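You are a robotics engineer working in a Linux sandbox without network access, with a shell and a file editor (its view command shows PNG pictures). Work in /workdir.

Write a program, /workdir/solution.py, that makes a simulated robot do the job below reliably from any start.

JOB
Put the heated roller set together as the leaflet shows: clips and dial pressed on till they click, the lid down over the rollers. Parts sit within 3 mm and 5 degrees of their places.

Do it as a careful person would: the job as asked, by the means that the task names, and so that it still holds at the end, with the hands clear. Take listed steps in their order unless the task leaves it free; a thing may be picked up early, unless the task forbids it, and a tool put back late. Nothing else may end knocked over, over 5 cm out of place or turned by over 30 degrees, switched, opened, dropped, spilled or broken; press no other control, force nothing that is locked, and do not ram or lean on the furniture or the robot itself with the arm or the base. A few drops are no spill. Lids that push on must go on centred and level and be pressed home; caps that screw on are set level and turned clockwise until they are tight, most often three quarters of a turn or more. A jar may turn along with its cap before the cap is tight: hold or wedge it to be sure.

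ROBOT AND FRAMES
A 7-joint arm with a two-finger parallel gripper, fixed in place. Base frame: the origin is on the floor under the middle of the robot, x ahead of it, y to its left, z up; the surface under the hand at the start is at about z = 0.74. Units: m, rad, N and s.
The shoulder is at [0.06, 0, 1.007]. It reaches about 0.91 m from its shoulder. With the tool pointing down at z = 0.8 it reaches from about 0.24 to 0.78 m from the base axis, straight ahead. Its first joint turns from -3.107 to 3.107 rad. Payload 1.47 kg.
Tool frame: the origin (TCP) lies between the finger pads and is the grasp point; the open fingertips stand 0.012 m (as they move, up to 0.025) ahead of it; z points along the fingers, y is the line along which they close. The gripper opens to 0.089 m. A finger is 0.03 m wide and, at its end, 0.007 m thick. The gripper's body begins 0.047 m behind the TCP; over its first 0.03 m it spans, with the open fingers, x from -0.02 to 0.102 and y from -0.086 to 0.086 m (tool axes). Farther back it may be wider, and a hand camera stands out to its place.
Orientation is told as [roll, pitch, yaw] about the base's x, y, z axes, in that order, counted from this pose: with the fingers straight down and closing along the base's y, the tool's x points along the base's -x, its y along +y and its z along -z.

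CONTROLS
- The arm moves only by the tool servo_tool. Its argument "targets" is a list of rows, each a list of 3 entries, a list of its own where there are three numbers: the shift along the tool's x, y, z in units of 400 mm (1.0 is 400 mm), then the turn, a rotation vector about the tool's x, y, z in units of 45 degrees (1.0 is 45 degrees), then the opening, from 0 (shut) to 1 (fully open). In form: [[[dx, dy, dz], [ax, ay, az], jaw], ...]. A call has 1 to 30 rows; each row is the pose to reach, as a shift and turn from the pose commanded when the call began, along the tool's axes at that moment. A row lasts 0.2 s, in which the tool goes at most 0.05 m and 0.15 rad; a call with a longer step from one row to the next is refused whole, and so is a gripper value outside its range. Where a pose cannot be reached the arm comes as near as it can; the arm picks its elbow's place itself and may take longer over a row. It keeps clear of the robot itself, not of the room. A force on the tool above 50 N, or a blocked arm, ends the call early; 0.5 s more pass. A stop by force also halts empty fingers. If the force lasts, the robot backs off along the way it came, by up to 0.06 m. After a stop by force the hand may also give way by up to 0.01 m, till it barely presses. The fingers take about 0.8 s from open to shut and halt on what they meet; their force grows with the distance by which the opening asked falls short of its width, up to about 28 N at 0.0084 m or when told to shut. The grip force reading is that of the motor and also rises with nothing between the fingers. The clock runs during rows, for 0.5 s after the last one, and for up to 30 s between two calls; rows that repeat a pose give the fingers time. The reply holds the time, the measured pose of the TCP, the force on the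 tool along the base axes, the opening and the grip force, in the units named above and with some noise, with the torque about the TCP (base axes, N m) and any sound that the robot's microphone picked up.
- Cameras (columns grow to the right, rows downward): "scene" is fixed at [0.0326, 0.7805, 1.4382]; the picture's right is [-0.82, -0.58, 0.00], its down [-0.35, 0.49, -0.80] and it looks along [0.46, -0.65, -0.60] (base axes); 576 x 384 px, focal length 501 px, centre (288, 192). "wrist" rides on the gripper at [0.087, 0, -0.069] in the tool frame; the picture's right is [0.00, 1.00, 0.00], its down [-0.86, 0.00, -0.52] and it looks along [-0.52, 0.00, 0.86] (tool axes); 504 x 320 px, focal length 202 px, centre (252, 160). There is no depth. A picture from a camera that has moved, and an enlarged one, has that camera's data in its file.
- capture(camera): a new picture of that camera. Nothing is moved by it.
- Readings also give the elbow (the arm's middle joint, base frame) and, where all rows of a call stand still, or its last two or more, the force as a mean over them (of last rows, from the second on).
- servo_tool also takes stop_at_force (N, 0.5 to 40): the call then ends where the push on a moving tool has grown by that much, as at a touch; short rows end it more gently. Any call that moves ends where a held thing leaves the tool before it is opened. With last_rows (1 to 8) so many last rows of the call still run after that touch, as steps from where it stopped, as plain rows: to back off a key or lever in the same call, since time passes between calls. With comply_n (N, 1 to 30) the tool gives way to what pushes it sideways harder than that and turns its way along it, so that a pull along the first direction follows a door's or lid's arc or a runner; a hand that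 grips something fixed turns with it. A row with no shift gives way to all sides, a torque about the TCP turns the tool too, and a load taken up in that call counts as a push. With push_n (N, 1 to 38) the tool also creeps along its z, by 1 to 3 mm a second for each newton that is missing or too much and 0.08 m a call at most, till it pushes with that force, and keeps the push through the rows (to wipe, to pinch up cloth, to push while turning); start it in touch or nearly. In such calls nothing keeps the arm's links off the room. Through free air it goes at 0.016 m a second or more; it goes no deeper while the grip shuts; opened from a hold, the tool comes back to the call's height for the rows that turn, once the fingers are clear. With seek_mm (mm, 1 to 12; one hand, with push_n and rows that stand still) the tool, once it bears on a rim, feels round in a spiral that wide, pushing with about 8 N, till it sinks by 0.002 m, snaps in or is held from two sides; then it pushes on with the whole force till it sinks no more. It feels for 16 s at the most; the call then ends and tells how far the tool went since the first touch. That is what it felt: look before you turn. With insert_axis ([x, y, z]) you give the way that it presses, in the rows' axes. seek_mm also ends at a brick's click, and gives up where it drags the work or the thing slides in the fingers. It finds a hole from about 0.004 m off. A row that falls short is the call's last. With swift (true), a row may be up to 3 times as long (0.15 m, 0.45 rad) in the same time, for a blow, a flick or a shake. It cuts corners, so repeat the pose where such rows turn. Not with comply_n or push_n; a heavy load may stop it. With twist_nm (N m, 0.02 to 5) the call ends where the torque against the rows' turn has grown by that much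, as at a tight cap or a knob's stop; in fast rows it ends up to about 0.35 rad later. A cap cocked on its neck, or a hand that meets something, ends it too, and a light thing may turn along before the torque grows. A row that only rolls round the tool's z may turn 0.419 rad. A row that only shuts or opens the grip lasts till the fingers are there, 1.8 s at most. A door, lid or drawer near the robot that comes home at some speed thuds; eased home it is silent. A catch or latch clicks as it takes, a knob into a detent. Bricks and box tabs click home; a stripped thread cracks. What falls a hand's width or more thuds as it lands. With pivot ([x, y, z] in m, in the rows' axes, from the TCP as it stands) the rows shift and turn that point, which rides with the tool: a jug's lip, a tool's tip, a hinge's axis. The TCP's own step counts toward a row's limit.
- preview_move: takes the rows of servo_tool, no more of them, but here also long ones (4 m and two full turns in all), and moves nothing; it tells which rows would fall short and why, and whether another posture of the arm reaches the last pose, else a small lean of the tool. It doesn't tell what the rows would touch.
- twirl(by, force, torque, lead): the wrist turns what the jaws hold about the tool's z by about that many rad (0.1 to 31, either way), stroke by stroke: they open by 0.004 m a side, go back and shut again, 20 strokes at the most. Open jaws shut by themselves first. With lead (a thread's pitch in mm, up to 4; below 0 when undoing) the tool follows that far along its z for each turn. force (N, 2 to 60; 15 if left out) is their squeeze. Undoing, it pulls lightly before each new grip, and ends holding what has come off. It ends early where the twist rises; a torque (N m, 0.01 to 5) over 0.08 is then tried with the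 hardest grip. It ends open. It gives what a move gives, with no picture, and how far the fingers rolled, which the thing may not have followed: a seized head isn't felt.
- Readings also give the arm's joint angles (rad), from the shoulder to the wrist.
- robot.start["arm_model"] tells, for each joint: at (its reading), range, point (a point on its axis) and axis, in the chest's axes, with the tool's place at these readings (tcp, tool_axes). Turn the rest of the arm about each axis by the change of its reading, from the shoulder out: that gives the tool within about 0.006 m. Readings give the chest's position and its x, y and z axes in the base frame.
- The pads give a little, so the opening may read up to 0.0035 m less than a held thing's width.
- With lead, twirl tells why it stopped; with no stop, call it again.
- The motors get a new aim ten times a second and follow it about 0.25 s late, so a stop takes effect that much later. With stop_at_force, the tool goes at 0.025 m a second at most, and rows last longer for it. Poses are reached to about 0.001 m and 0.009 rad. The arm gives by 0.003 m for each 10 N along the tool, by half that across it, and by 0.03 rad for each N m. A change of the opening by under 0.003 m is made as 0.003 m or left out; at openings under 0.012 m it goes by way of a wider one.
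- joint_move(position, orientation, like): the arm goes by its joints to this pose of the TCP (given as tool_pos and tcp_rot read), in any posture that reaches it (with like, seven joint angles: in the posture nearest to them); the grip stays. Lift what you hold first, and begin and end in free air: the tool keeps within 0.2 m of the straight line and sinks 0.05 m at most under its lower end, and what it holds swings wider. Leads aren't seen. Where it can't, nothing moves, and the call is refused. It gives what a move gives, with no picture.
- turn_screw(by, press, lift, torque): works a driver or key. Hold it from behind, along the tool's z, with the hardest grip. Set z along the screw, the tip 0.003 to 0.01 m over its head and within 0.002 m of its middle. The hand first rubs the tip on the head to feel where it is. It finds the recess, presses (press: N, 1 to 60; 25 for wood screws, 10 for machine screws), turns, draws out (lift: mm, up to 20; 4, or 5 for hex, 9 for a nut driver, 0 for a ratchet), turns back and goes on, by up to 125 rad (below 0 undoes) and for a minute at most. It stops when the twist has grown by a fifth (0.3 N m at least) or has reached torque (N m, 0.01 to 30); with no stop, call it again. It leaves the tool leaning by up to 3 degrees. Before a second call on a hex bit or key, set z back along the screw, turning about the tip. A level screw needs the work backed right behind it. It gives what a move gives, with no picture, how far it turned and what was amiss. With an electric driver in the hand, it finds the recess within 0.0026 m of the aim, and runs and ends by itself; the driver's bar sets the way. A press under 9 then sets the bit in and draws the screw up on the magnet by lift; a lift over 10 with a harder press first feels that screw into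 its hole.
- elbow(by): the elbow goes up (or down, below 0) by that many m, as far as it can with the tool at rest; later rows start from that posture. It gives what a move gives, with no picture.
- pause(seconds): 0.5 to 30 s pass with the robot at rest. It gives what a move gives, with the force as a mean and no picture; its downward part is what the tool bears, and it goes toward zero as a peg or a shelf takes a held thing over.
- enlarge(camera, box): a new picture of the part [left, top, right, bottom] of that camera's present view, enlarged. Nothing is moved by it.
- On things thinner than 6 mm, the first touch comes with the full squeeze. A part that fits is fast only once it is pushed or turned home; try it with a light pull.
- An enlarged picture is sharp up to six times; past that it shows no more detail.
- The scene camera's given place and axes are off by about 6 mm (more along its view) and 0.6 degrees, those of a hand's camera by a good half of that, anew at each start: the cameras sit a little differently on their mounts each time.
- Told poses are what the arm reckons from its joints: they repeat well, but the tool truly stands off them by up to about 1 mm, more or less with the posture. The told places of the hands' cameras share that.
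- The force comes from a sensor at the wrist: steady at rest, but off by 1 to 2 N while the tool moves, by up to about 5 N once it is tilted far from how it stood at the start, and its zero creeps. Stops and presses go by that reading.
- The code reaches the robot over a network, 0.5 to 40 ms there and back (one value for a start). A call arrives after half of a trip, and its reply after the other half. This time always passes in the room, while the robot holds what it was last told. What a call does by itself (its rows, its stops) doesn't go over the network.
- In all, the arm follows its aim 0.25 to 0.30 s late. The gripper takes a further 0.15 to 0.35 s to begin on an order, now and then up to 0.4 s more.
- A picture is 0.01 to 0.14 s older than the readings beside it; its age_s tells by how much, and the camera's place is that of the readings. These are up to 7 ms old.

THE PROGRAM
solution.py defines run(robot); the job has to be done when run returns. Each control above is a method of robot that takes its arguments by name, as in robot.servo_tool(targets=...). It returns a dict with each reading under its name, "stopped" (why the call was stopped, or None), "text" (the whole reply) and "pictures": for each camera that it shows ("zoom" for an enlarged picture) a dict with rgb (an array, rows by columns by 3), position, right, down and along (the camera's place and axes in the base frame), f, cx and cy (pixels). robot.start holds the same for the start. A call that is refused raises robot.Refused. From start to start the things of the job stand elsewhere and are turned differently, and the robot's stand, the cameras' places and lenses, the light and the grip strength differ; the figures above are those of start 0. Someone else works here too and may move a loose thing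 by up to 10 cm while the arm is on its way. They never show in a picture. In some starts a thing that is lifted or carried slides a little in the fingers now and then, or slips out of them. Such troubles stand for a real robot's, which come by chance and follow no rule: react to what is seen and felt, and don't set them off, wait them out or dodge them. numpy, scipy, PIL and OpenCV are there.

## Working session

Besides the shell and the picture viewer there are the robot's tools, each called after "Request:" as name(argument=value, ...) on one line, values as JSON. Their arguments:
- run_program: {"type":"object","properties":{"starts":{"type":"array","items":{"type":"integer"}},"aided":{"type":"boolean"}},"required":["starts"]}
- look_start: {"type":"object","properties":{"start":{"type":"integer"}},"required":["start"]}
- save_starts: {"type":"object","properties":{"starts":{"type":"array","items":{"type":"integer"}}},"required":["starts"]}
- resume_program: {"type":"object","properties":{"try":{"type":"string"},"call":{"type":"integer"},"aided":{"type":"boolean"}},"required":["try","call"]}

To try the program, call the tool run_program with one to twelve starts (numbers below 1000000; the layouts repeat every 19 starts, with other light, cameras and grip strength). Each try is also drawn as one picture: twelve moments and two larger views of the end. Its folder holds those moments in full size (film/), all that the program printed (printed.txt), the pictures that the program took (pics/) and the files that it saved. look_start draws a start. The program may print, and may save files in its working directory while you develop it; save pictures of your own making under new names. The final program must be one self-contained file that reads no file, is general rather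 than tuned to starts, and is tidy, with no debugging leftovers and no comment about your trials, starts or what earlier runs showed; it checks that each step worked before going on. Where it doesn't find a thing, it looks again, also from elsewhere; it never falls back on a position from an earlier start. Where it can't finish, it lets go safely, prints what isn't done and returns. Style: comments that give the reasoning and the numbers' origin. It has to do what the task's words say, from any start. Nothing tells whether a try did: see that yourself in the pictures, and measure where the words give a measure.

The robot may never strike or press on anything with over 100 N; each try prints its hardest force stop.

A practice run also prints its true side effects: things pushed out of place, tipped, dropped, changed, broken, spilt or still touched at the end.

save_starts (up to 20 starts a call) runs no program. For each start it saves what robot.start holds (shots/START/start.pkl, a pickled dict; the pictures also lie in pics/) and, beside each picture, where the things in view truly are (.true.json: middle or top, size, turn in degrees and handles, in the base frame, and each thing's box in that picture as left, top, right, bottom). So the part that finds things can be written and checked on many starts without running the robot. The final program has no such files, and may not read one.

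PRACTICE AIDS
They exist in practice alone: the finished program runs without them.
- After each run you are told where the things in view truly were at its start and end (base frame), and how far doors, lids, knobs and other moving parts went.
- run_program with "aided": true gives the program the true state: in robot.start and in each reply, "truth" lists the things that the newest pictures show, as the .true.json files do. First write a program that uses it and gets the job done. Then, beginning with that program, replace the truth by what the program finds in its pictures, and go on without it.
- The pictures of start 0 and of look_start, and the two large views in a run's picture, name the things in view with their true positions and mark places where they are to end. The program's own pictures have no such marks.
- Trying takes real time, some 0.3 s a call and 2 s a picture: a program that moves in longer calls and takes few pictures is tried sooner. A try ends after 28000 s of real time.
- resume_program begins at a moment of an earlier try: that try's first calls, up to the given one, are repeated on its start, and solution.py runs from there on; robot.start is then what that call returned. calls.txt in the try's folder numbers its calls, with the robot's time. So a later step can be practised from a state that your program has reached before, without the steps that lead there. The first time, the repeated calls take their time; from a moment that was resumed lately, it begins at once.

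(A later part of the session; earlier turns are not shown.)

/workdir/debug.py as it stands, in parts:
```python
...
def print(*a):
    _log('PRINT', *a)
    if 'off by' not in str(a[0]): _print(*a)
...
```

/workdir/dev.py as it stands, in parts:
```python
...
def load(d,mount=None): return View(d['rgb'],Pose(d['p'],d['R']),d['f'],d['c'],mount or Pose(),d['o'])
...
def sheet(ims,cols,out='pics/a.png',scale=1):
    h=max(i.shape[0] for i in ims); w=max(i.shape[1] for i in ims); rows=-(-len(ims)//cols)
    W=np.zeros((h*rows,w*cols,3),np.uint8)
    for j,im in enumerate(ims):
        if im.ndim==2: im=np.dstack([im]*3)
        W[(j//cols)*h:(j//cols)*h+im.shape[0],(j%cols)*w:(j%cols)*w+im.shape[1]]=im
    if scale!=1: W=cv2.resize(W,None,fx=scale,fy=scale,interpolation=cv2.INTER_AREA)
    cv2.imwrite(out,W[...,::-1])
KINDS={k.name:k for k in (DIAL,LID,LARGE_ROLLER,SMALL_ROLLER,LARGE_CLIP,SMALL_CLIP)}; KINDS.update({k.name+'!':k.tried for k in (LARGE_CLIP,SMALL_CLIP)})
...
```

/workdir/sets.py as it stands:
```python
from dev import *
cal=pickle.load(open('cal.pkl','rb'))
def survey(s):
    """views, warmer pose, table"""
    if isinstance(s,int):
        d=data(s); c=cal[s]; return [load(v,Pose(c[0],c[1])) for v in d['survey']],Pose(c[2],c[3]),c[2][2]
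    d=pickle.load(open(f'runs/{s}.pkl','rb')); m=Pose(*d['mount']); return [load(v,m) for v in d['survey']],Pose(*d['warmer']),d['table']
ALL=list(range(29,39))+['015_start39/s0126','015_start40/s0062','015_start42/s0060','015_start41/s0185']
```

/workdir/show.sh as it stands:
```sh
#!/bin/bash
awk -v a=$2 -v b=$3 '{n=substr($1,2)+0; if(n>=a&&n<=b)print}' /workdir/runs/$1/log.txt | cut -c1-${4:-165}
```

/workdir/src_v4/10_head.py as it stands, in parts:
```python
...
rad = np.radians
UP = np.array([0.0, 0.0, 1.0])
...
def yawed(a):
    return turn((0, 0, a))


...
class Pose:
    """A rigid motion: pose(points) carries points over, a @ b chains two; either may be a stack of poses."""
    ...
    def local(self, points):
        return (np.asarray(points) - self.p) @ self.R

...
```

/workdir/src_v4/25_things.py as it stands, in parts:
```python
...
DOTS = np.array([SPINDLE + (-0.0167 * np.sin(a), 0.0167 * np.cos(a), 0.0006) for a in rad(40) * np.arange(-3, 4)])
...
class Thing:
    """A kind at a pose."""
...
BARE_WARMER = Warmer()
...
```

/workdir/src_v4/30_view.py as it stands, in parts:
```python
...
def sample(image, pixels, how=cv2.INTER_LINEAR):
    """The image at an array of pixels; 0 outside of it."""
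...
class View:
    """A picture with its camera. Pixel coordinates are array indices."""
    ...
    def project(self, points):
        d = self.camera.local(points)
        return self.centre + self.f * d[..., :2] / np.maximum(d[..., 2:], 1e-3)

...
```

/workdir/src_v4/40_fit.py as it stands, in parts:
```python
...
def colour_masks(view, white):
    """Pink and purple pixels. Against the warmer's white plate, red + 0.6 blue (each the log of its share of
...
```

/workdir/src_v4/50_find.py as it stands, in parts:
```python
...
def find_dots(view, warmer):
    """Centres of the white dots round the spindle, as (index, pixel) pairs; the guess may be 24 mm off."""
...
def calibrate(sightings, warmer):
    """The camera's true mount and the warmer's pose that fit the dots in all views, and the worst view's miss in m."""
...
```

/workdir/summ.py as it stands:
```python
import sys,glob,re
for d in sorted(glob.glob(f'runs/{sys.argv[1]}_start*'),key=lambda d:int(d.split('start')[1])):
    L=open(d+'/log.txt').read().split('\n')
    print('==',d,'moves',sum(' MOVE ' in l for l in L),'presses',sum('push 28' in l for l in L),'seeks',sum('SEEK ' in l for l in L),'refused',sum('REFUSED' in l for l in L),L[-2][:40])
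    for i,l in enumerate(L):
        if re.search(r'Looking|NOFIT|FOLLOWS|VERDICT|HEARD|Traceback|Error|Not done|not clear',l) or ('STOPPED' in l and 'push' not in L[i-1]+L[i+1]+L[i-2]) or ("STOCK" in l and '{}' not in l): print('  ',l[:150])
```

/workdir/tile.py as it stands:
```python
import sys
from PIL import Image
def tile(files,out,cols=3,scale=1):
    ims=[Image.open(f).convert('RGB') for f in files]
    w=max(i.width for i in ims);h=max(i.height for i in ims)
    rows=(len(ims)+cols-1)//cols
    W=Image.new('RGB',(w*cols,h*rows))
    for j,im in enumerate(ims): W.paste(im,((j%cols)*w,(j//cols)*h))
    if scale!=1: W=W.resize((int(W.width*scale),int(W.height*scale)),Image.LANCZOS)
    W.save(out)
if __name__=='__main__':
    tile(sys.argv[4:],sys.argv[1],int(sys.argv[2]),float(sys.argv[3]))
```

View /workdir/runs/026_start74/film.png

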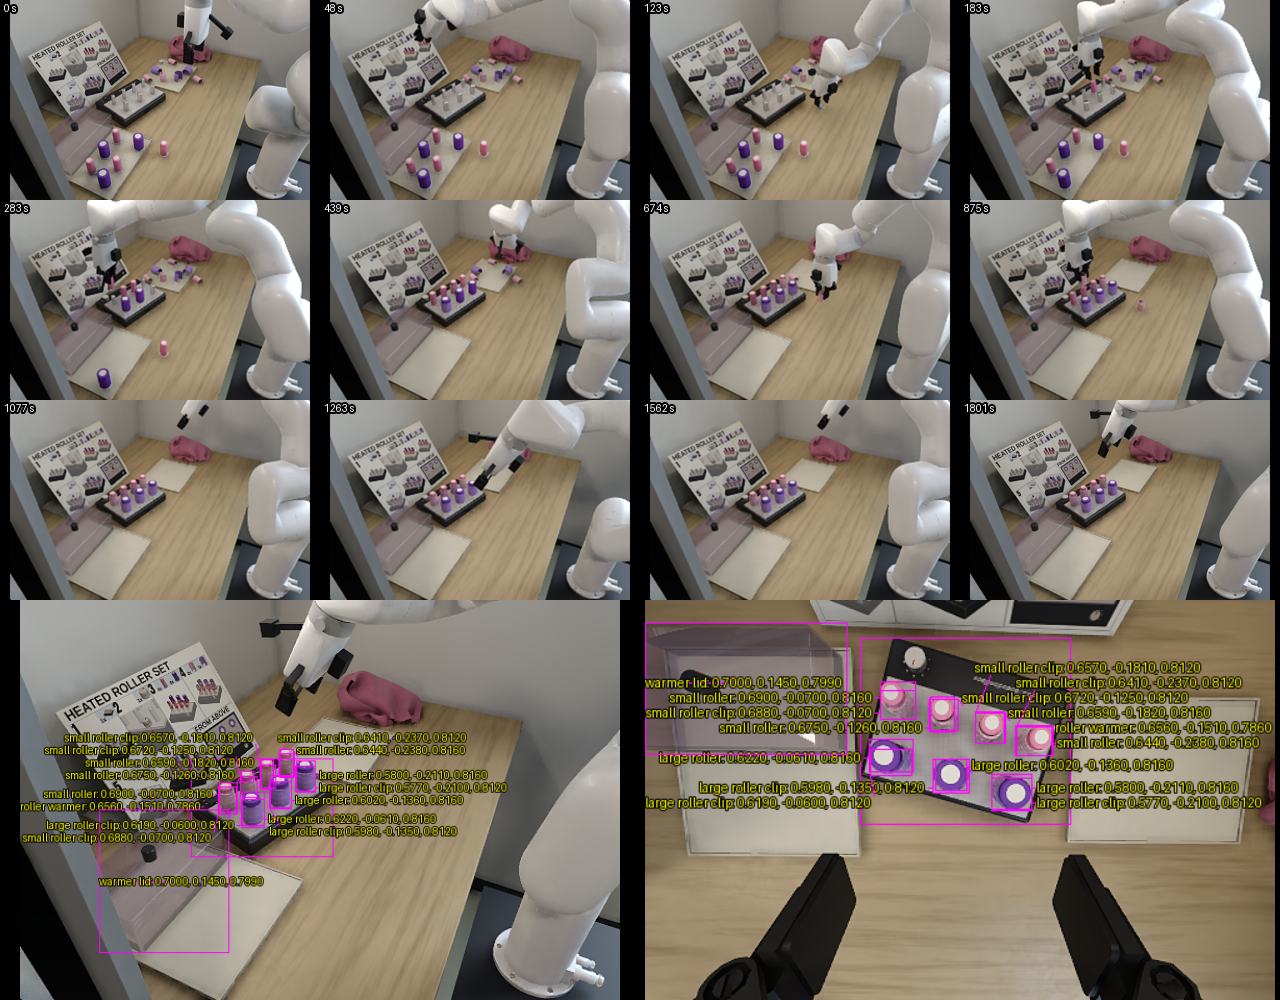

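```bash
cd /workdir && cat dev.py && python3 tile.py pics/a.png 3 0.8 runs/026_start74/v0671.jpg runs/026_start74/v0677.jpg runs/026_start74/v0727.jpg runs/026_start74/v0660.jpg runs/026_start74/v0799.jpg runs/026_start74/v0667.jpg; sed -n '748,757p' runs/026_start74/calls.txt | cut -c1-260; ls runs/026_start74/pics | sed -n '1,3p'; python3 - <<'E'
import json,glob
f=sorted(glob.glob('/workdir/runs/026_start74/pics/*scene*.json'))[:1]; print(f)
for s in range(19):
    j=json.load(open(glob.glob(f'/workdir/shots/{s}/pics/*scene.json')[0])); print(s, j['position'], end='; ')
E
```

```text
import glob,pickle,time,sys
import numpy as np
np.set_printoptions(precision=4,suppress=True,linewidth=170)
exec(''.join(open(f).read() for f in sorted(glob.glob('/workdir/src/*.py'))))
def load(d,mount=None): return View(d['rgb'],Pose(d['p'],d['R']),d['f'],d['c'],mount or Pose(),d['o'])
def data(s):
    return pickle.load(open(sorted(glob.glob(f'/workdir/runs/*_start{s}/data.pkl'))[-1],'rb'))
def sheet(ims,cols,out='pics/a.png',scale=1):
    h=max(i.shape[0] for i in ims); w=max(i.shape[1] for i in ims); rows=-(-len(ims)//cols)
    W=np.zeros((h*rows,w*cols,3),np.uint8)
    for j,im in enumerate(ims):
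        if im.ndim==2: im=np.dstack([im]*3)
        W[(j//cols)*h:(j//cols)*h+im.shape[0],(j%cols)*w:(j%cols)*w+im.shape[1]]=im
    if scale!=1: W=cv2.resize(W,None,fx=scale,fy=scale,interpolation=cv2.INTER_AREA)
    cv2.imwrite(out,W[...,::-1])
KINDS={k.name:k for k in (DIAL,LID,LARGE_ROLLER,SMALL_ROLLER,LARGE_CLIP,SMALL_CLIP)}; KINDS.update({k.name+'!':k.tried for k in (LARGE_CLIP,SMALL_CLIP)})
def ang(T): return 'L%.0f tw%.0f'%(np.degrees(np.arccos(min(1,-T.R[2,2]))),np.degrees(wrap(T.yaw-np.arctan2(T.p[1],T.p[0]-.06))))
def state(f):
    d=pickle.load(open(f,'rb'))
    class R: start=d['start']
    job=Job(R); sc=job.scene
    sc.eye.mount=Pose(*d['mount']); sc.arm.table=d['table']; sc.white=d['white']; sc.far=d['far']; sc.warmer=Pose(*d['warmer']); sc.calibrated=True
    sc.ground=Ground.__new__(Ground); sc.ground.__dict__.update(dict(front=0.23,heap_tops=0*d['ground']['tops'],heap_gaps=1+0*d['ground']['tops'])); sc.ground.__dict__.update(d['ground'])
    sc.filled=[s for st,fl in zip(STEPS,d['filled']) for s,f in zip(st,fl) if f]; sc.loose=[Thing(KINDS[n],Pose(p,r)) for n,p,r in d['loose']]
    return job
748 1083.9 s joint_move
749 1084.9 s pause
750 1086.0 s pause
751 1086.0 s enlarge
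752 1086.0 s enlarge
753 1086.0 s enlarge
754 1086.0 s enlarge
755 1087.5 s joint_move
756 1089.7 s joint_move
757 1090.7 s pause
000_scene.json
000_scene.png
000_wrist.json
['/workdir/runs/026_start74/pics/000_scene.json']
0 [0.0326, 0.7805, 1.4382]; 1 [0.2803, 0.4664, 1.6575]; 2 [0.0587, 0.7146, 1.8973]; 3 [0.0138, 0.8848, 1.7432]; 4 [-0.1644, 0.7246, 1.6867]; 5 [-0.455, 1.0458, 1.946]; 6 [0.0953, 0.5344, 1.5401]; 7 [0.1085, -0.5398, 1.5275]; 8 [0.4265, 0.6153, 1.6175]; 9 [0.2972, -0.5937, 1.7166]; 10 [0.1497, 0.5303, 1.5714]; 11 [0.1923, 0.6691, 1.6015]; 12 [0.1291, 0.8003, 1.4163]; 13 [0.2787, 0.5953, 1.6227]; 14 [0.2289, -0.5984, 1.6403]; 15 [0.2225, 0.6687, 1.536]; 16 [-0.0706, -0.6655, 1.3913]; 17 [0.3281, -0.3514, 1.8193]; 18 [0.2191, 0.5332, 1.6623]; 
```

View /workdir/pics/a.png

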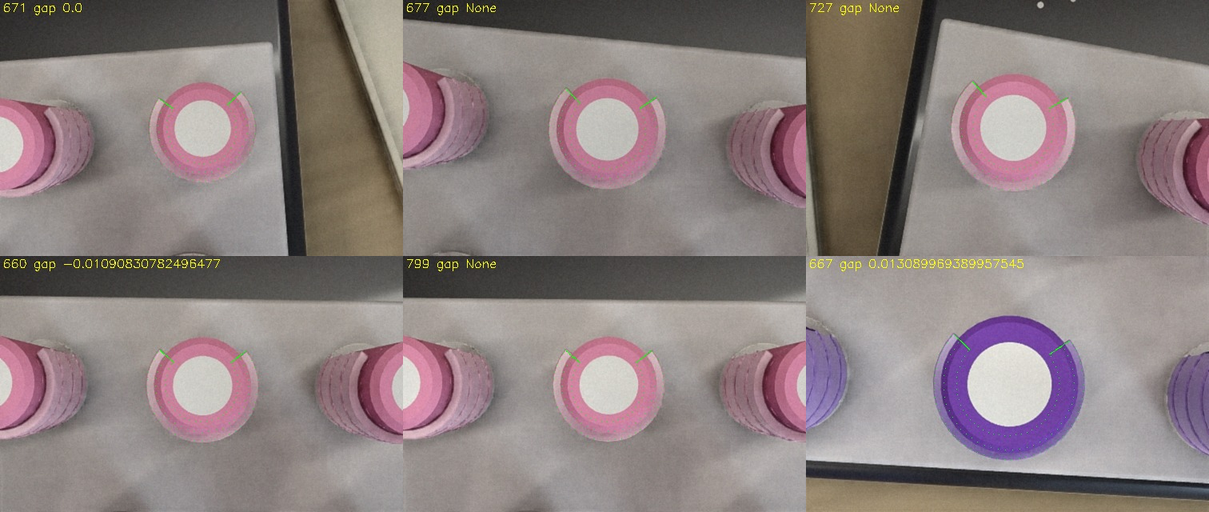

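```bash
cd /workdir && cat > t_ends.py <<'E'
from dev import *
seen={}
for d in sorted(glob.glob('runs/02[1-6]_start*')):
    s=int(d.split('start')[1]); F=sorted(glob.glob(d+'/m0*.pkl'))
    if not F: continue
    m=pickle.load(open(F[0],'rb')); seen.setdefault(s%19,[]).append((s,np.round(m['ground']['ends'],2).tolist(),np.round(m['start']['tool_pos'],2).tolist(), round(m['far'],2)))
for k in sorted(seen): print(k,seen[k])
E
python3 t_ends.py; cat t_gap.py; ls runs/*/g*.pkl | wc -l
```

```text
0 [(57, [-0.58, 0.64], [0.38, 0.1, 1.1], np.float64(0.78)), (76, [-0.58, 0.64], [0.41, 0.0, 1.08], np.float64(0.78))]
1 [(58, [-0.72, 0.5], [0.4, 0.08, 1.05], np.float64(0.77)), (77, [-0.72, 0.5], [0.44, 0.04, 1.05], np.float64(0.77))]
2 [(59, [-0.63, 0.6], [0.38, 0.27, 1.1], np.float64(0.77)), (78, [-0.62, 0.6], [0.42, -0.05, 1.11], np.float64(0.77))]
3 [(60, [-0.63, 0.6], [0.39, -0.02, 1.09], np.float64(0.82))]
4 [(61, [-0.67, 0.55], [0.43, -0.16, 1.06], np.float64(0.87))]
5 [(43, [-0.58, 0.64], [0.43, -0.32, 1.06], np.float64(0.82)), (62, [-0.58, 0.64], [0.38, 0.38, 1.07], np.float64(0.82))]
6 [(44, [-0.67, 0.55], [0.47, -0.26, 1.0], np.float64(0.82)), (63, [-0.68, 0.63], [0.32, -0.3, 1.04], np.float64(0.82))]
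7 [(45, [-0.68, 0.55], [0.46, -0.27, 1.02], np.float64(0.82)), (64, [-0.68, 0.55], [0.33, 0.16, 1.09], np.float64(0.82)), (64, [-0.68, 0.55], [0.76, 0.06, 0.89], np.float64(0.82)), (64, [-0.68, 0.55], [0.74, -0.02, 0.94], np.float64(0.86))]
8 [(46, [-0.62, 0.6], [0.46, 0.2, 1.1], np.float64(0.83)), (65, [-0.63, 0.6], [0.5, -0.04, 1.02], np.float64(0.83))]
9 [(47, [-0.72, 0.5], [0.46, -0.06, 1.02], np.float64(0.77)), (66, [-0.72, 0.5], [0.38, 0.11, 1.08], np.float64(0.77))]
10 [(48, [-0.68, 0.55], [0.33, -0.24, 1.01], np.float64(0.82)), (67, [-0.68, 0.55], [0.46, 0.0, 1.02], np.float64(0.82))]
11 [(49, [-0.58, 0.64], [0.44, 0.3, 1.01], np.float64(0.77)), (68, [-0.58, 0.65], [0.38, 0.26, 1.1], np.float64(0.77))]
12 [(50, [-0.62, 0.6], [0.46, 0.05, 1.03], np.float64(0.82)), (69, [-0.62, 0.6], [0.47, -0.18, 1.09], np.float64(0.82))]
13 [(51, [-0.63, 0.6], [0.38, 0.31, 1.01], np.float64(0.82)), (70, [-0.62, 0.6], [0.45, -0.1, 1.01], np.float64(0.82))]
14 [(52, [-0.72, 0.5], [0.42, -0.13, 1.09], np.float64(0.82)), (71, [-0.72, 0.5], [0.44, -0.16, 1.02], np.float64(0.82))]
15 [(53, [-0.68, 0.55], [0.39, 0.03, 1.11], np.float64(0.77)), (72, [-0.68, 0.55], [0.42, 0.33, 1.06], np.float64(0.77))]
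16 [(54, [-0.72, 0.5], [0.43, 0.32, 1.06], np.float64(0.83)), (73, [-0.72, 0.5], [0.42, 0.3, 1.09], np.float64(0.83))]
17 [(55, [-0.72, 0.4], [0.4, -0.22, 1.08], np.float64(0.78)), (74, [-0.72, 0.4], [0.38, -0.11, 1.07], np.float64(0.78))]
18 [(56, [-0.63, 0.6], [0.38, 0.28, 1.1], np.float64(0.83)), (75, [-0.63, 0.6], [0.37, 0.14, 1.07], np.float64(0.83))]
from dev import *
for n in (772,786,799,851,864,877,881,895,908,960,963,966,969,972,975,979,992):
    d=pickle.load(open(f'runs/015_start42/r{n:04d}.pkl','rb')); v=load(d['view'],Pose(*d['mount']))
    c=Thing(KINDS[d['kind']],Pose(*d['guess'])); t=time.time()
    print(n,d['kind'],c.pose.p[:2],np.degrees(c.pose.yaw).round(1),np.degrees(find_gap(v,d['white'],c)),'%.2f'%(time.time()-t))
from sets import *
for s in ALL:
    views,w,table=survey(s); t=time.time(); l=find_lid(views,[table+BOARD]); print(s,l and (l.pose.p,round(np.degrees(l.pose.yaw),1),round(l.quality,2)),'%.1f'%(time.time()-t))
468
```

```bash
cd /workdir && python3 tile.py pics/b.png 2 1 runs/026_start74/pics/000_scene.png shots/17/pics/*scene.png runs/026_start74/pics/000_wrist.png shots/17/pics/*wrist.png
```

```text
(no output)
```

View /workdir/pics/b.png

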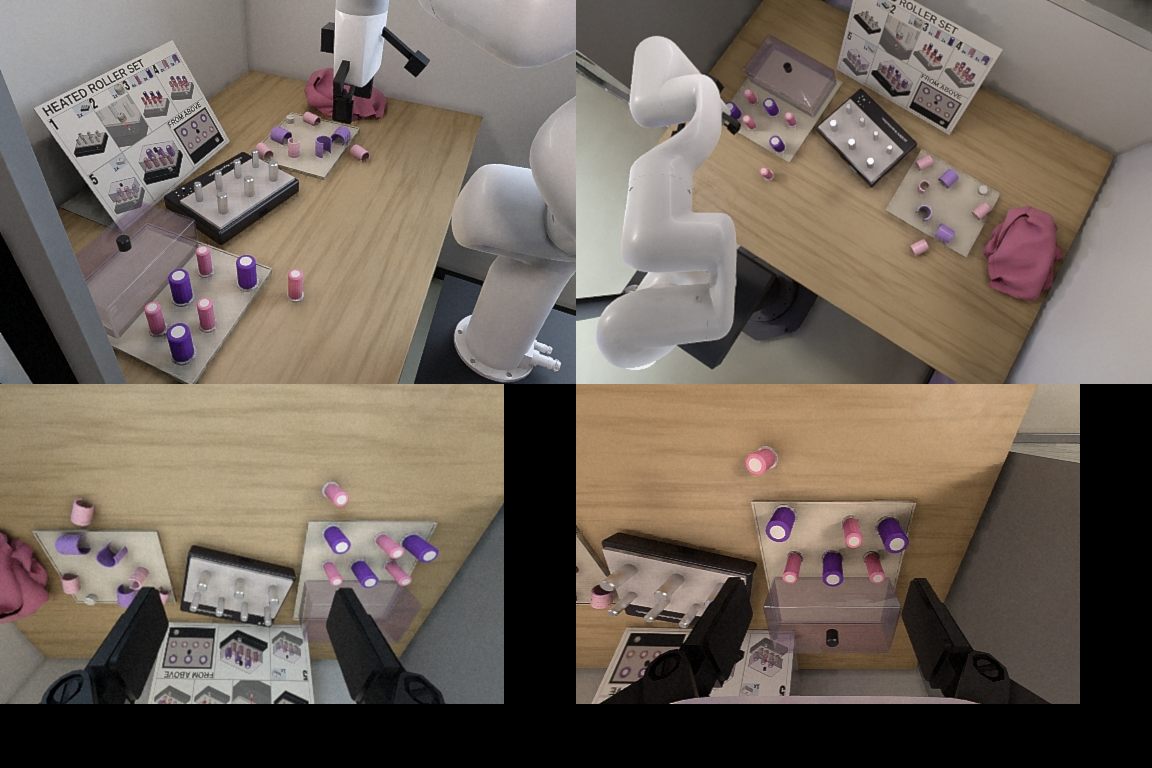

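```bash
cd /workdir && python3 summ.py 026 | grep -v "warmer is not to be\|force on the tool\|HEARD thud\|left the tool\|missing {'small clip': 3" | cut -c1-120; ./show.sh 026_start75 0 520 150 | grep -v "feel\|push" | head -60
```

```text
== runs/026_start67 moves 35 presses 2 seeks 0 refused 1 [1016] real 2459 cpu 198
   [480] PRINT Looking again: the small clip slipped out of the fingers.
   [705] PRINT Looking again: the small clip slipped out of the fingers.
   [1016] VERDICT ['heat dial?']
== runs/026_start68 moves 25 presses 2 seeks 3 refused 0 [1502] real 2680 cpu 249
   [214] PRINT Looking again: the small roller is not where it was.
   [621] PRINT Looking again: the small clip slipped out of the fingers.
   [746] PRINT Looking again: the warmer is not where it was.
   [1502] VERDICT failed IndexError('list index out of range')
   [1502] PRINT Not done; not in place: 3 x large clip, 1 x small clip, 1 x lid
== runs/026_start69 moves 44 presses 0 seeks 1 refused 0 [1039] real 2782 cpu 274
   [746] PRINT Looking again: the fingers met something on the way to the large clip.
   [874]   NOFIT [0.0053 0.01  ] False
   [1039] VERDICT ['heat dial?']
== runs/026_start70 moves 36 presses 0 seeks 4 refused 0 [916] real 2358 cpu 196
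   [456]   FOLLOWS [np.float64(0.22), np.float64(0.6)] [np.float64(0.7869), np.float64(0.8206)]
   [597] PRINT Looking again: the large clip slipped out of the fingers.
   [669] PRINT Looking again: the fingers did not close on the large clip alone.
   [916] VERDICT ['heat dial?']
== runs/026_start71 moves 41 presses 0 seeks 3 refused 0 [1059] real 2768 cpu 168
   [1059] VERDICT ['heat dial?', 'large roller clip [-2.  1.  0.] 1deg tilt0', 'small roller clip [-2.  1.  0.] 0deg til
== runs/026_start72 moves 37 presses 1 seeks 4 refused 1 [915] real 2903 cpu 634
   [70] PRINT Looking again: the dial slipped out of the fingers.
   [112]   NOFIT [-0.0007  0.01  ] True
   [149]   NOFIT [ 0.0008 -0.0121] True
   [553] PRINT Looking again: the small clip slipped out of the fingers.
   [667] PRINT Looking again: the large clip slipped out of the fingers.
   [915] VERDICT ['heat dial?']
== runs/026_start73 moves 35 presses 0 seeks 1 refused 1 [919] real 2288 cpu 174
   [588] PRINT Looking again: the large clip slipped out of the fingers.
   [677] PRINT Looking again: the large clip does not sit in the fingers as it should.
   [783] PRINT Looking again: the large clip is not where it was.
   [919] VERDICT ['heat dial?']
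== runs/026_start74 moves 26 presses 1 seeks 1 refused 0 [1541] real 2891 cpu 372
   [511] PRINT Looking again: the small clip is not where it was.
   [677] PRINT Looking again: a small clip is not on its roller.
   [714] STOCK missing {'small clip': 1} loose 1 table 0.7412 mount [ 0.0023 -0.0014  0.0049] minq 0.71
   [792] STOCK missing {'small clip': 2} loose 1 table 0.7412 mount [ 0.0023 -0.0014  0.0049] minq 0.67
   [1541] VERDICT ['heat dial?', 'warmer lid [ 66. 290. -30.] 16deg tilt0']
   [1541] PRINT Not done; not in place: 3 x small clip, 1 x lid
== runs/026_start75 moves 45 presses 1 seeks 1 refused 0 [1294] real 3080 cpu 312
   [62] PRINT Looking again: the warmer did not keep still.
   [121] PRINT Looking again: the warmer did not keep still.
   [181] PRINT Looking again: the warmer did not keep still.
   [400] PRINT Looking again: the small roller is not where it was.
   [442] PRINT Looking again: the small roller is not where it was.
   [484] PRINT Looking again: the small roller is not where it was.
   [641]   FOLLOWS [np.float64(0.32), np.float64(0.71)] [np.float64(0.7863), np.float64(0.8188)]
   [1017]   FOLLOWS [np.float64(0.29), np.float64(0.49)] [np.float64(0.7862), np.float64(0.8195)]
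   [1294] VERDICT ['heat dial?']
== runs/026_start76 moves 42 presses 0 seeks 3 refused 0 [1123] real 2953 cpu 271
   [98] PRINT Looking again: the warmer is not where it was.
   [470] PRINT Looking again: the small clip slipped out of the fingers.
   [596] PRINT Looking again: the small clip slipped out of the fingers.
   [926] PRINT Looking again: the large clip slipped out of the fingers.
   [1123] VERDICT ['heat dial?']
== runs/026_start77 moves 26 presses 0 seeks 1 refused 0 [659] real 1751 cpu 123
   [659] VERDICT ['heat dial?']
== runs/026_start78 moves 33 presses 1 seeks 2 refused 1 [920] real 2269 cpu 146
   [62] PRINT Looking again: the warmer did not keep still.
   [305] PRINT Looking again: the fingers did not close on the small clip alone.
   [920] VERDICT ['heat dial?']
[39]   warmer q0.51 [ 1.9 -1.2 -6.5]mm [-0.  -0.   1.9]deg [0.7219 0.0508 0.7335] -74.1
[62] PRINT Looking again: the warmer did not keep still.
[98]   warmer q0.58 [ 2.4 -0.9 -6.7]mm [-0.  -0.   1.9]deg [0.7224 0.0511 0.7333] -74.1
[121] PRINT Looking again: the warmer did not keep still.
[159]   warmer q0.50 [ 1.8 -1.  -5.8]mm [-0.  -0.   1.9]deg [0.7218 0.051  0.7342] -74.1
[181] PRINT Looking again: the warmer did not keep still.
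[217]   warmer q0.49 [ 2.2 -1.1 -6.6]mm [-0.  -0.   1.9]deg [0.7222 0.0509 0.7334] -74.1
[239] STOCK missing {} loose 16 table 0.7407 mount [-0.0014 -0.0004 -0.0063] minq 0.49
[239] MOVE dial [ 0.7257 -0.2492  0.7566] st1 cost 0.1 m0.004 L10 tw5 w0.026 -> seat [ 0.6555 -0.0536  0.7797] up1 L10 tw6 0s
[243]   look dial q0.97 [0.2 0.4 0.4]mm [-0.   0.1  0.7]deg [ 0.7259 -0.2487  0.7569]
[251]   hand dial q0.88 [ 0.   0.9 -1.4]mm [0.3 0.2 0.4]deg [ 0.6544 -0.0533  0.8748]
[253]   warmer q0.96 [ 0.   0.4 -0.8]mm [ 0.  -0.  -0.2]deg [0.7229 0.0541 0.7399] -74.5
[257]   SEEK [-1.1 -0.5 -6.8] F[-0. -0.  2.] TEXT it sank and bears again, or is held from two sides;  [-1.2 -0.6]
[263] MOVE small roller [0.3734 0.2747 0.7705] st1 cost 0.0 m0.004 L1 tw-5 w0.026 -> seat [0.6979 0.017  0.7859] up1 L0 tw-1 0s
[267]   look small roller q0.94 [-1.8 -1.  -0.8]mm [-0.5 -0.  -0.2]deg [0.3716 0.2736 0.7697]
[275]   hand small roller q0.98 [-0.9  0.8 -0.8]mm [-0.1 -0.2 -0. ]deg [0.6977 0.0193 0.8953]
[277]   warmer q0.90 [-0.6  0.8 -1. ]mm [ 0.  -0.   0.3]deg [0.7224 0.0549 0.7388] -74.1
[284]   look small roller q0.96 [-0.   0.   0.7]mm [0.1 0.2 0.7]deg [0.6976 0.0177 0.8155]
[284] MOVE small roller [0.4668 0.2915 0.7704] st1 cost 0.0 m0.004 L1 tw-7 w0.026 -> seat [0.6659 0.1292 0.7848] up1 L0 tw4 0s
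[288]   look small roller q0.93 [-1.9 -1.3 -0.8]mm [-0.7  0.2  0. ]deg [0.4648 0.2902 0.7696]
[297]   hand small roller q0.96 [-0.6  0.4 -0.1]mm [ 0.2 -0.2  0. ]deg [0.6657 0.1303 0.8969]
[299]   warmer q0.95 [-0.3 -0.2  0.5]mm [ 0.  -0.   0.1]deg [0.722  0.0547 0.7394] -74.0
[306]   look small roller q0.95 [ 0.5 -0.2  0.4]mm [0.1 0.2 0. ]deg [0.6659 0.1287 0.8157]
[306] MOVE large roller [0.5671 0.3122 0.779 ] st1 cost 0.1 m0.004 L10 tw-15 w0.036 -> seat [0.7333 0.139  0.7854] up1 L10 tw4 0s
[310]   look large roller q0.87 [-1.6 -0.4 -0.3]mm [-0.7  0.3 -2.6]deg [0.5654 0.3117 0.7786]
[319]   hand large roller q0.98 [-1.2  0.6 -2.3]mm [ 0.2 -0.1  0. ]deg [0.7328 0.1403 0.8947]
[321]   warmer q1.00 [-0.2  0.2 -0. ]mm [ 0.  -0.  -0.1]deg [0.7218 0.0549 0.7393] -74.2
[328]   look large roller q0.88 [-0.2  0.  -0.6]mm [0.1 0.1 0.2]deg [0.733  0.1392 0.8147]
[328] MOVE large roller [0.6374 0.3474 0.7789] st1 cost 0.1 m0.004 L10 tw-16 w0.036 -> seat [0.7545 0.0641 0.7853] up1 L10 tw-4 0s
[333]   look large roller q0.92 [-2.4 -0.4 -0.8]mm [-0.7  0.5 -4.9]deg [0.635  0.347  0.7782]
[342]   hand large roller q0.92 [-0.3  1.1 -1.2]mm [ 0.5 -0.1  0.1]deg [0.7549 0.0654 0.8948]
[344]   warmer q0.81 [0.5 0.6 0.1]mm [ 0.   0.  -0.1]deg [0.7223 0.0555 0.7395] -74.2
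[351]   look large roller q0.83 [ 0.  -0.5 -0.6]mm [ 0.2 -0.   0. ]deg [0.7551 0.0641 0.8149]
[351] MOVE small roller [0.637  0.4075 0.7789] st1 cost 0.1 m0.004 L8 tw-7 w0.026 -> seat [ 0.7132 -0.0375  0.7855] up1 L10 tw4 0s
[355]   look small roller q0.97 [-1.4 -0.9 -1.7]mm [-0.1 -2.2 -0.1]deg [0.6356 0.4066 0.7772]
[364]   hand small roller q0.93 [-0.7  0.5  0. ]mm [-0.7 -0.1 -0. ]deg [ 0.7138 -0.0363  0.8964]
[366]   warmer q0.85 [ 0.8 -0.7  0.4]mm [ 0.   0.  -0.1]deg [0.7231 0.0548 0.7399] -74.3
[373]   look small roller q0.94 [-0.4  0.3 -0.3]mm [0.1 0.2 0. ]deg [ 0.7135 -0.0379  0.8156]
[373] MOVE large roller [0.5654 0.4428 0.7781] st1 cost 0.2 m0.004 L11 tw-8 w0.036 -> seat [ 0.7769 -0.0111  0.7859] up1 L10 tw2 0s
[378]   look large roller q0.94 [-0.7 -1.1 -0.6]mm [-0.5  0.6 -2.5]deg [0.5647 0.4417 0.7775]
[386]   hand large roller q0.90 [-0.6  0.9  0.1]mm [-0.3 -0.1 -0.1]deg [ 0.7763 -0.0098  0.8976]
[388]   warmer q0.84 [-0.4  0.4 -0.4]mm [ 0.   0.  -0.1]deg [0.7227 0.0552 0.7395] -74.4
[395]   look large roller q0.88 [ 0.1 -0.5 -0.7]mm [ 0.2 -0.  -0. ]deg [ 0.7766 -0.0113  0.8148]
[395] MOVE small roller [0.6428 0.2422 0.7822] st-1 cost 2.9 m0.004 L50 tw-10 w0.026 -> table [ 0.496  -0.01    0.7567] up-0 L37 tw91 6s
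[400]   look small roller q0.00 [0. 0. 0.]mm [0. 0. 0.]deg [0.6428 0.2422 0.7822]
[400] PRINT Looking again: the small roller is not where it was.
[438]   warmer q0.47 [ 1.6 -0.9 -3. ]mm [ 0.  -0.   1.7]deg [0.7216 0.0551 0.7378] -74.3
[438] STOCK missing {} loose 9 table 0.7407 mount [-0.0014 -0.0004 -0.0063] minq 0.52
[438] MOVE small roller [0.6427 0.2425 0.7818] st-1 cost 2.9 m0.004 L50 tw19 w0.026 -> table [ 0.496  -0.01    0.7567] up-0 L37 tw91 5s
[442]   look small roller q0.00 [0. 0. 0.]mm [0. 0. 0.]deg [0.6427 0.2425 0.7818]
[442] PRINT Looking again: the small roller is not where it was.
[480]   warmer q0.46 [ 1.5 -1.1 -2.9]mm [0.  0.  1.6]deg [0.7215 0.0549 0.7378] -74.4
[480] STOCK missing {} loose 9 table 0.7407 mount [-0.0014 -0.0004 -0.0063] minq 0.53
[480] MOVE small roller [0.6427 0.2422 0.7821] st-1 cost 2.9 m0.004 L50 tw-39 w0.026 -> table [ 0.496  -0.01    0.7567] up-0 L37 tw91 5s
[484]   look small roller q0.00 [0. 0. 0.]mm [0. 0. 0.]deg [0.6427 0.2422 0.7821]
[484] PRINT Looking again: the small roller is not where it was.
```

```bash
cd /workdir && ls runs/026_start75/pics | sed -n '50,66p' | tr '\n' ' '; cat runs/026_start75/pics/$(ls runs/026_start75/pics | grep json | sed -n 30p); echo; ./show.sh 026_start75 485 580 150 | grep -v "feel\|push" | head -14; python3 tile.py pics/a.png 2 1 runs/026_start75/v0400.jpg runs/026_start75/v0442.jpg; cat t_st.py
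```

```text
041_zoom.png 042_zoom.json 042_zoom.png 046_zoom.json 046_zoom.png 049_zoom.json 049_zoom.png 053_zoom.json 053_zoom.png 058_zoom.json 058_zoom.png 062_zoom.json 062_zoom.png 066_zoom.json 066_zoom.png 069_zoom.json 069_zoom.png {"position": [0.6497, -0.2464, 1.041], "right": [-0.0872, -0.9962, -0.0005], "down": [-0.8529, 0.0744, 0.5167], "along": [-0.5147, 0.0456, -0.8561], "f": 798.6, "cx": 905.8, "cy": 612.3, "age_s": 0.027}
[523]   warmer q0.47 [ 1.7 -1.1 -2.9]mm [ 0.  -0.   1.6]deg [0.7217 0.0549 0.7378] -74.4
[523] STOCK missing {} loose 9 table 0.7407 mount [-0.0014 -0.0004 -0.0063] minq 0.52
[523] MOVE small roller [0.6428 0.2423 0.7795] st1 cost 0.0 m0.004 L0 tw-0 w0.026 -> seat [0.6811 0.0737 0.7838] up1 L0 tw-6 0s
[527]   look small roller q0.91 [-1.   0.6 -0.7]mm [-0.4  0.6  3.2]deg [0.6417 0.2429 0.7788]
[535]   hand small roller q0.96 [-1.6  0.7 -1.6]mm [ 0.1 -0.4  0. ]deg [0.68   0.0743 0.8952]
[537]   warmer q0.79 [1.  0.2 1.7]mm [ 0.  -0.   0.2]deg [0.7227 0.0551 0.7396] -74.1
[544]   look small roller q0.96 [-0.7  0.  -0.1]mm [0.2 0.3 0.1]deg [0.6813 0.0737 0.8155]
[544] MOVE small clip [ 0.4823 -0.2395  0.7496] st0 cost 1.7 m0.004 L50 tw-38 w0.032 -> table [0.492  0.08   0.7847] up-1 L40 tw33 3s
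[548]   look small clip q0.76 [ 0.1 -0.1  0.5]mm [0.3 0.1 0.2]deg [ 0.4823 -0.2397  0.7501]
[556]   hand small clip q0.86 [-1.1  0.3 -0.8]mm [-0.3  0.2  0.8]deg [0.492  0.0801 0.8825]
[561] MOVE small clip [0.492  0.08   0.7627] st-1 cost 0.0 m0.004 L0 tw35 w0.032 -> seat [0.6662 0.1294 0.8336] up-1 L0 tw4 0s
[565]   look small clip q0.78 [2.1 1.6 1.4]mm [-0.1  0.1 -0.6]deg [0.4941 0.0816 0.7641]
[573]   hand small clip q0.78 [ 0.2  0.9 -0.3]mm [-0.1  0.7 -2.1]deg [0.6657 0.1298 0.8892]
[575]   warmer q0.73 [-0.8  0.1 -0.1]mm [-0.  0. -0.]deg [0.7219 0.0551 0.7395] -74.1
import dev
from dev import *
def roll(P): return np.degrees(np.arctan2(P.R[2,0],P.R[2,1]))
def restock(f):
    d=pickle.load(open(f,'rb')); job=state(sorted(glob.glob(f[:f.rindex('/')]+'/m*.pkl'))[0]); sc=job.scene
    m=Pose(*d['mount']); views=[load(v,m) for v in d['survey']]; sc.warmer=Pose(*d['warmer']); sc.arm.table=d['table']; sc.filled=[s for st,fl in zip(STEPS,d['filled']) for s,x in zip(st,fl) if x]
    return d,job,views
def err(p,T):
    c=[t for t in T if t['name']=={'dial':'heat dial','lid':'warmer lid'}.get(p.kind.name,p.kind.name.replace('clip','roller clip'))]
    off={'large clip':.0039,'small clip':.003}.get(p.kind.name,0); P=p.pose((0,off,p.kind.height/2))
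    t=min(c,key=lambda t:np.linalg.norm(t['centre']-P),default=None)
    return (np.linalg.norm(t['centre']-P)*1000,t['tilt']) if t else (-1,-1)
if __name__=='__main__':
  for run,n in (('43',600),('44',508),('48',788),('49',1307),('52',353),('53',832),('50',1322),('53',785)):
    f=[x for x in sorted(glob.glob(f'runs/021_start{run}/s*.pkl')) if x[-8:-4].isdigit() and int(x[-8:-4])<n][-1]
    d,job,views=restock(f)
    for dev.ROLLS in ((0,180),(0,180,151,-151)):
        t=time.process_time(); job.scene.take_stock(views)
        print(f[-14:],len(dev.ROLLS),'%.0fs'%(time.process_time()-t),dict(job.scene.stock()+job.scene.missing()),[f'q{p.quality:.2f} r{roll(p.pose):.0f} e{err(p,d["truth"])[0]:.1f}' for p in job.scene.loose if p.kind.colour and (rocks(p) or err(p,d["truth"])[0]>3)])
```

View /workdir/pics/a.png

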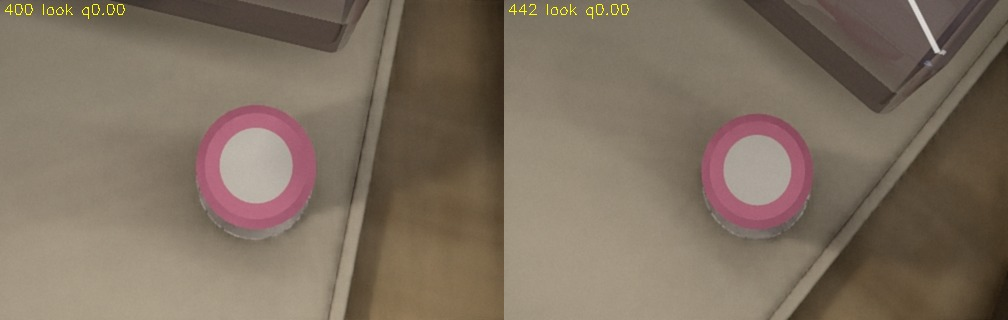

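```bash
cd /workdir && cat > t_c2.py <<'E'
from dev import *
import json
from PIL import Image
def pic(f,mount=Pose(),o=0.014):
    j=json.load(open(f[:-3]+'json')); ax=Rotation.from_matrix(np.array([j['right'],j['down'],j['along']]).T).as_matrix()
    return View(np.array(Image.open(f))[...,:3],Pose(j['position'],ax),j['f'],(j['cx']-.5,j['cy']-.5),mount,o)
def calsets(run):
    L=open(f'runs/{run}/log.txt').read().split('\n'); out=[]
    for i,l in enumerate(L):
        if ' warmer q' in l:
            n=int(l[1:l.index(']')]); s=l.split('deg ')[1]; p=[float(x) for x in s[1:s.index(']')].split()]; yaw=float(s.split()[-1]); m=int(L[i+1][1:L[i+1].index(']')])
            out.append((Thing(BARE_WARMER,Pose(p,yawed(rad(yaw)))),[f for f in sorted(glob.glob(f'runs/{run}/pics/*zoom.png')) if n<int(f.split('/')[-1].split('_')[0])<=m]))
        if 'STOCK' in l: break
    return out
if __name__=='__main__':
  for run in sys.argv[1:]:
    for w,F in calsets(run):
        S=[(v,find_dots(v,w)) for v in map(pic,F)]; good=[s for s in S if s[1]]
        mount,pose,miss=calibrate(good,w)
        M=[]
        for view,pairs in good:
            d=(view.told@mount).local(pose(DOTS[[k for k,_ in pairs]])); m=d[:,:2]-(np.array([p for _,p in pairs])-view.centre)/view.f*d[:,2:]; M.append(round(np.linalg.norm(m.mean(0))*1000,1))
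        print(run,[len(s[1]) for s in S],M,mount.p,pose.p,round(np.degrees(pose.yaw),1))
E
python3 t_c2.py 026_start75 026_start78 026_start67 026_start76 | sed 's/np.float64//g'
```

```text
026_start75 [7, 0, 0, 7, 7, 7, 7, 7] [(0.7), (0.4), (0.3), (0.3), (0.6), (0.1)] [-0.0014 -0.0007 -0.0058] [0.7228 0.0534 0.7404] -74.1
026_start75 [7, 0, 0, 0, 0, 7, 0, 0, 7, 7, 7] [(0.7), (1.4), (1.1), (0.2), (0.4)] [-0.0024 -0.0025 -0.0065] [0.7225 0.0536 0.7392] -74.2
026_start75 [7, 0, 0, 0, 7, 0, 0, 0, 0, 7, 0, 0, 7] [(0.1), (0.7), (1.3), (0.1)] [-0.0024 -0.0034 -0.0016] [0.7251 0.0537 0.7355] -74.0
026_start75 [7, 0, 0, 6, 0, 0, 0, 7, 0, 0, 0, 0, 7, 0, 0] [(0.4), (0.2), (1.3), (0.8)] [-0.0001 -0.0007 -0.0007] [0.7217 0.0533 0.7345] -73.9
026_start78 [0, 6, 0, 0, 7, 7, 7, 7, 7] [(0.7), (0.3), (0.2), (2.2), (0.7), (2.1)] [-0.0012 -0.0025 -0.0007] [0.6609 0.0391 0.739 ] -88.1
026_start78 [7, 0, 0, 0, 0, 6, 0, 0, 6, 7, 7] [(1.0), (1.6), (0.1), (0.6), (0.3)] [-0.0015 -0.0022 -0.0008] [0.6609 0.0386 0.7393] -88.3
026_start67 [7, 0, 0, 7, 7, 7, 7, 7] [(0.4), (0.6), (0.1), (0.5), (0.2), (0.1)] [-0.0029 -0.0007  0.0029] [ 0.6814 -0.0051  0.7402] -85.5
026_start76 [0, 0, 0, 0, 7, 7, 7, 7] [(0.2), (0.1), (0.2), (0.1)] [ 0.0008 -0.0005  0.0018] [0.6298 0.1059 0.7422] -91.9
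```

```bash
cd /workdir && python3 - <<'E'
import re
s=open('t_c2.py').read()
a=s.index('def calsets'); b=s.index("if __name__")
s=s[:a]+'''def calsets(run):
    L=open(f'runs/{run}/log.txt').read().split('\\n'); W=[]
    for i,l in enumerate(L):
        if ' warmer q' in l:
            s=l.split('deg ')[1]; p=[float(x) for x in s[1:s.index(']')].split()]; yaw=float(s.split()[-1]); W.append(Thing(BARE_WARMER,Pose(p,yawed(rad(yaw)))))
        if 'STOCK' in l: break
    F=sorted(glob.glob(f'runs/{run}/pics/*zoom.png'),key=lambda f:int(f.split('/')[-1].split('_')[0]))[:200]; fs=[json.load(open(f[:-3]+'json'))['f'] for f in F]
    G=[[f for f,_ in g][:7] for k,g in itertools.groupby(zip(F,fs),key=lambda x:abs(x[1]-fs[0])>1) if k]
    return list(zip(W,G))
'''+s[b:]
open('t_c2.py','w').write(s)
E
python3 t_c2.py 026_start75 026_start78 026_start67 026_start76 026_start69 026_start70 026_start71 026_start72 026_start73 026_start74 026_start77 026_start68| sed 's/np.float64//g; s/[()]//g'
```

```text
026_start75 [7, 7, 7, 7, 7, 7, 7] [0.7, 0.5, 0.1, 0.6, 0.4, 0.7, 1.8] [-0.0015 -0.0004 -0.0058] [0.723  0.0538 0.7401] -74.1
026_start75 [7, 7, 7, 7, 7, 7, 7] [2.0, 1.1, 0.2, 0.9, 0.3, 0.1, 0.4] [-0.0012 -0.0008 -0.0058] [0.7231 0.0536 0.7398] -74.2
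026_start75 [7, 7, 7, 7, 7, 7, 7] [0.8, 1.6, 0.1, 1.0, 0.4, 0.3, 0.6] [-0.0012 -0.0008 -0.0058] [0.723  0.054  0.7398] -74.1
026_start75 [7, 7, 7, 7, 7, 7, 7] [0.6, 1.2, 1.1, 0.1, 0.2, 0.3, 1.1] [-0.0014 -0.0004 -0.0063] [0.7229 0.0537 0.7407] -74.2
026_start78 [7, 7, 7, 7, 7, 7, 7] [0.4, 0.3, 1.9, 0.3, 2.1, 0.8, 0.4] [-0.0014 -0.0027 -0.0001] [0.6614 0.0388 0.7382] -88.1
026_start78 [6, 7, 7, 7, 7, 7, 7] [0.1, 0.5, 0.3, 0.8, 0.3, 1.3, 0.4] [-0.0017 -0.0025 -0.0002] [0.6615 0.0385 0.7388] -88.2
026_start67 [7, 7, 7, 7, 7, 7, 7] [0.6, 0.2, 0.3, 0.1, 0.2, 0.3, 0.5] [-0.0029 -0.0008  0.0028] [ 0.6815 -0.005   0.7402] -85.5
026_start76 [7, 7, 7, 7, 7, 6, 6] [0.3, 0.2, 0.2, 0.2, 0.3, 0.6, 0.3] [ 0.0008 -0.0008  0.0026] [0.6302 0.1058 0.7411] -91.9
026_start69 [7, 7, 7, 7, 7, 7, 7] [0.7, 0.4, 0.1, 0.4, 0.3, 0.1, 0.2] [ 0.0014  0.0036 -0.0005] [0.6773 0.0559 0.7407] 94.6
026_start70 [7, 7, 7, 7, 7, 7, 7] [0.5, 0.8, 0.3, 0.6, 0.4, 0.5, 0.2] [-0.0043  0.0008 -0.0016] [0.6813 0.0554 0.7398] -93.9
026_start71 [7, 7, 7, 7, 7, 7, 7] [0.3, 0.6, 0.4, 0.3, 0.2, 0.8, 0.9] [-0.0025  0.0007  0.001 ] [ 0.6934 -0.0444  0.7405] -90.1
026_start72 [7, 7, 7, 6, 6, 7, 7] [0.5, 0.4, 0.3, 0.3, 0.6, 0.2, 0.5] [0.0003 0.0016 0.001 ] [0.6142 0.025  0.7409] 14.8
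026_start73 [7, 7, 7, 6, 7, 7, 7] [0.4, 0.2, 0.9, 0.3, 0.5, 0.5, 0.3] [ 0.0014 -0.0006  0.0079] [ 0.6865 -0.0459  0.7401] -94.7
026_start74 [7, 7, 7, 7, 5, 7, 7] [0.3, 0.8, 0.2, 0.6, 0.1, 0.2, 0.2] [ 0.0023 -0.0014  0.0049] [ 0.6352 -0.1438  0.7412] 74.2
026_start77 [7, 7, 7, 7, 7, 7, 7] [0.7, 0.5, 1.1, 1.0, 0.4, 0.2, 0.3] [-0.0028 -0.0006 -0.003 ] [ 0.628  -0.0553  0.7432] -89.8
026_start68 [7, 7, 7, 7, 7, 7, 7] [0.4, 0.7, 0.1, 0.7, 0.3, 0.5, 0.2] [ 0.0042 -0.0006  0.0041] [0.6474 0.0939 0.7393] -95.6
```

```bash
cd /workdir && cat > t_gp.py <<'E'
from dev import *
def cases():
    for f in sorted(glob.glob('runs/*/g0*.pkl')+glob.glob('runs/*/g1*.pkl')):
        d=pickle.load(open(f,'rb'))
        if not d['truth']: continue
        m=d['mount']; v=load(d['view'],Pose(m['p'],m['R'])); c=Thing(KINDS[d['kind']],Pose(*d['guess']))
        tr=[t for t in d['truth'] if 'clip' in t['name'] and np.hypot(*(np.array(t['centre'])-c.pose.p)[:2])<0.012]
        yield f,v,d['white'],c,tr
def polar(view,clip,image,angles,radii):
    rays=np.c_[np.sin(angles),-np.cos(angles),np.zeros(len(angles))]
    return sample(image,view.project(clip.pose(rays[:,None]*(clip.kind.radius+radii[:,None])+clip.kind.height*UP)))
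if __name__=='__main__':
    ims=[]; n=collections.Counter()
    A=rad(np.arange(-180,180,1.)); Rr=np.arange(-0.005,0.003,0.0001)
    for f,v,w,c,tr in cases():
        n[(f.split('/')[1][:3],bool(tr))]+=1
        if ('74/g0677' in f or '74/g0799' in f or '74/g0667' in f) or (not tr and len(ims)<6 and n[(f.split('/')[1][:3],False)] in (1,3)):
            t=polar(v,c,colour_masks(v,w)['tint'],A,Rr); print(f,bool(tr),t[:,[10,38,42,60,70]].mean(0),t[:60,[10,38,42,60,70]].mean(0))
            ims.append(np.vstack([polar(v,c,v.smooth,A,Rr).swapaxes(0,1).astype(np.uint8),np.dstack([np.clip(t.T*600+50,0,255).astype(np.uint8)]*3)]))
    print(n); sheet(ims,3)
E
python3 t_gp.py
```

```text
runs/022_start61/g0388.pkl False [ 0.5294 -0.0071 -0.0061 -0.0053 -0.0062] [ 0.5187 -0.009  -0.0082 -0.0065 -0.0079]
runs/022_start61/g0399.pkl False [ 0.5415 -0.007  -0.0061 -0.005  -0.0051] [ 0.5239 -0.0038 -0.0035 -0.0016 -0.0021]
runs/024_start64/g0043.pkl False [ 1.1039 -0.0174 -0.02   -0.0197 -0.0196] [ 1.0925 -0.0215 -0.0291 -0.0265 -0.0255]
runs/024_start64/g0050.pkl False [ 1.0522 -0.0115 -0.0182 -0.0182 -0.0194] [ 1.0031 -0.0209 -0.0259 -0.0255 -0.0265]
runs/026_start74/g0667.pkl True [ 0.9213  0.2595  0.2428 -0.0156 -0.018 ] [ 0.9207  0.4488  0.4162 -0.0164 -0.0183]
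runs/026_start74/g0677.pkl True [ 0.5043  0.1175  0.1169 -0.0117 -0.0118] [ 0.4917  0.2325  0.2299 -0.006  -0.0056]
runs/026_start74/g0799.pkl True [ 0.51    0.1281  0.1268 -0.0105 -0.0129] [ 0.4904  0.2429  0.2412  0.0032 -0.0005]
Counter({('022', True): 159, ('026', True): 134, ('021', True): 119, ('022', False): 28, ('024', False): 21, ('020', True): 7})
```

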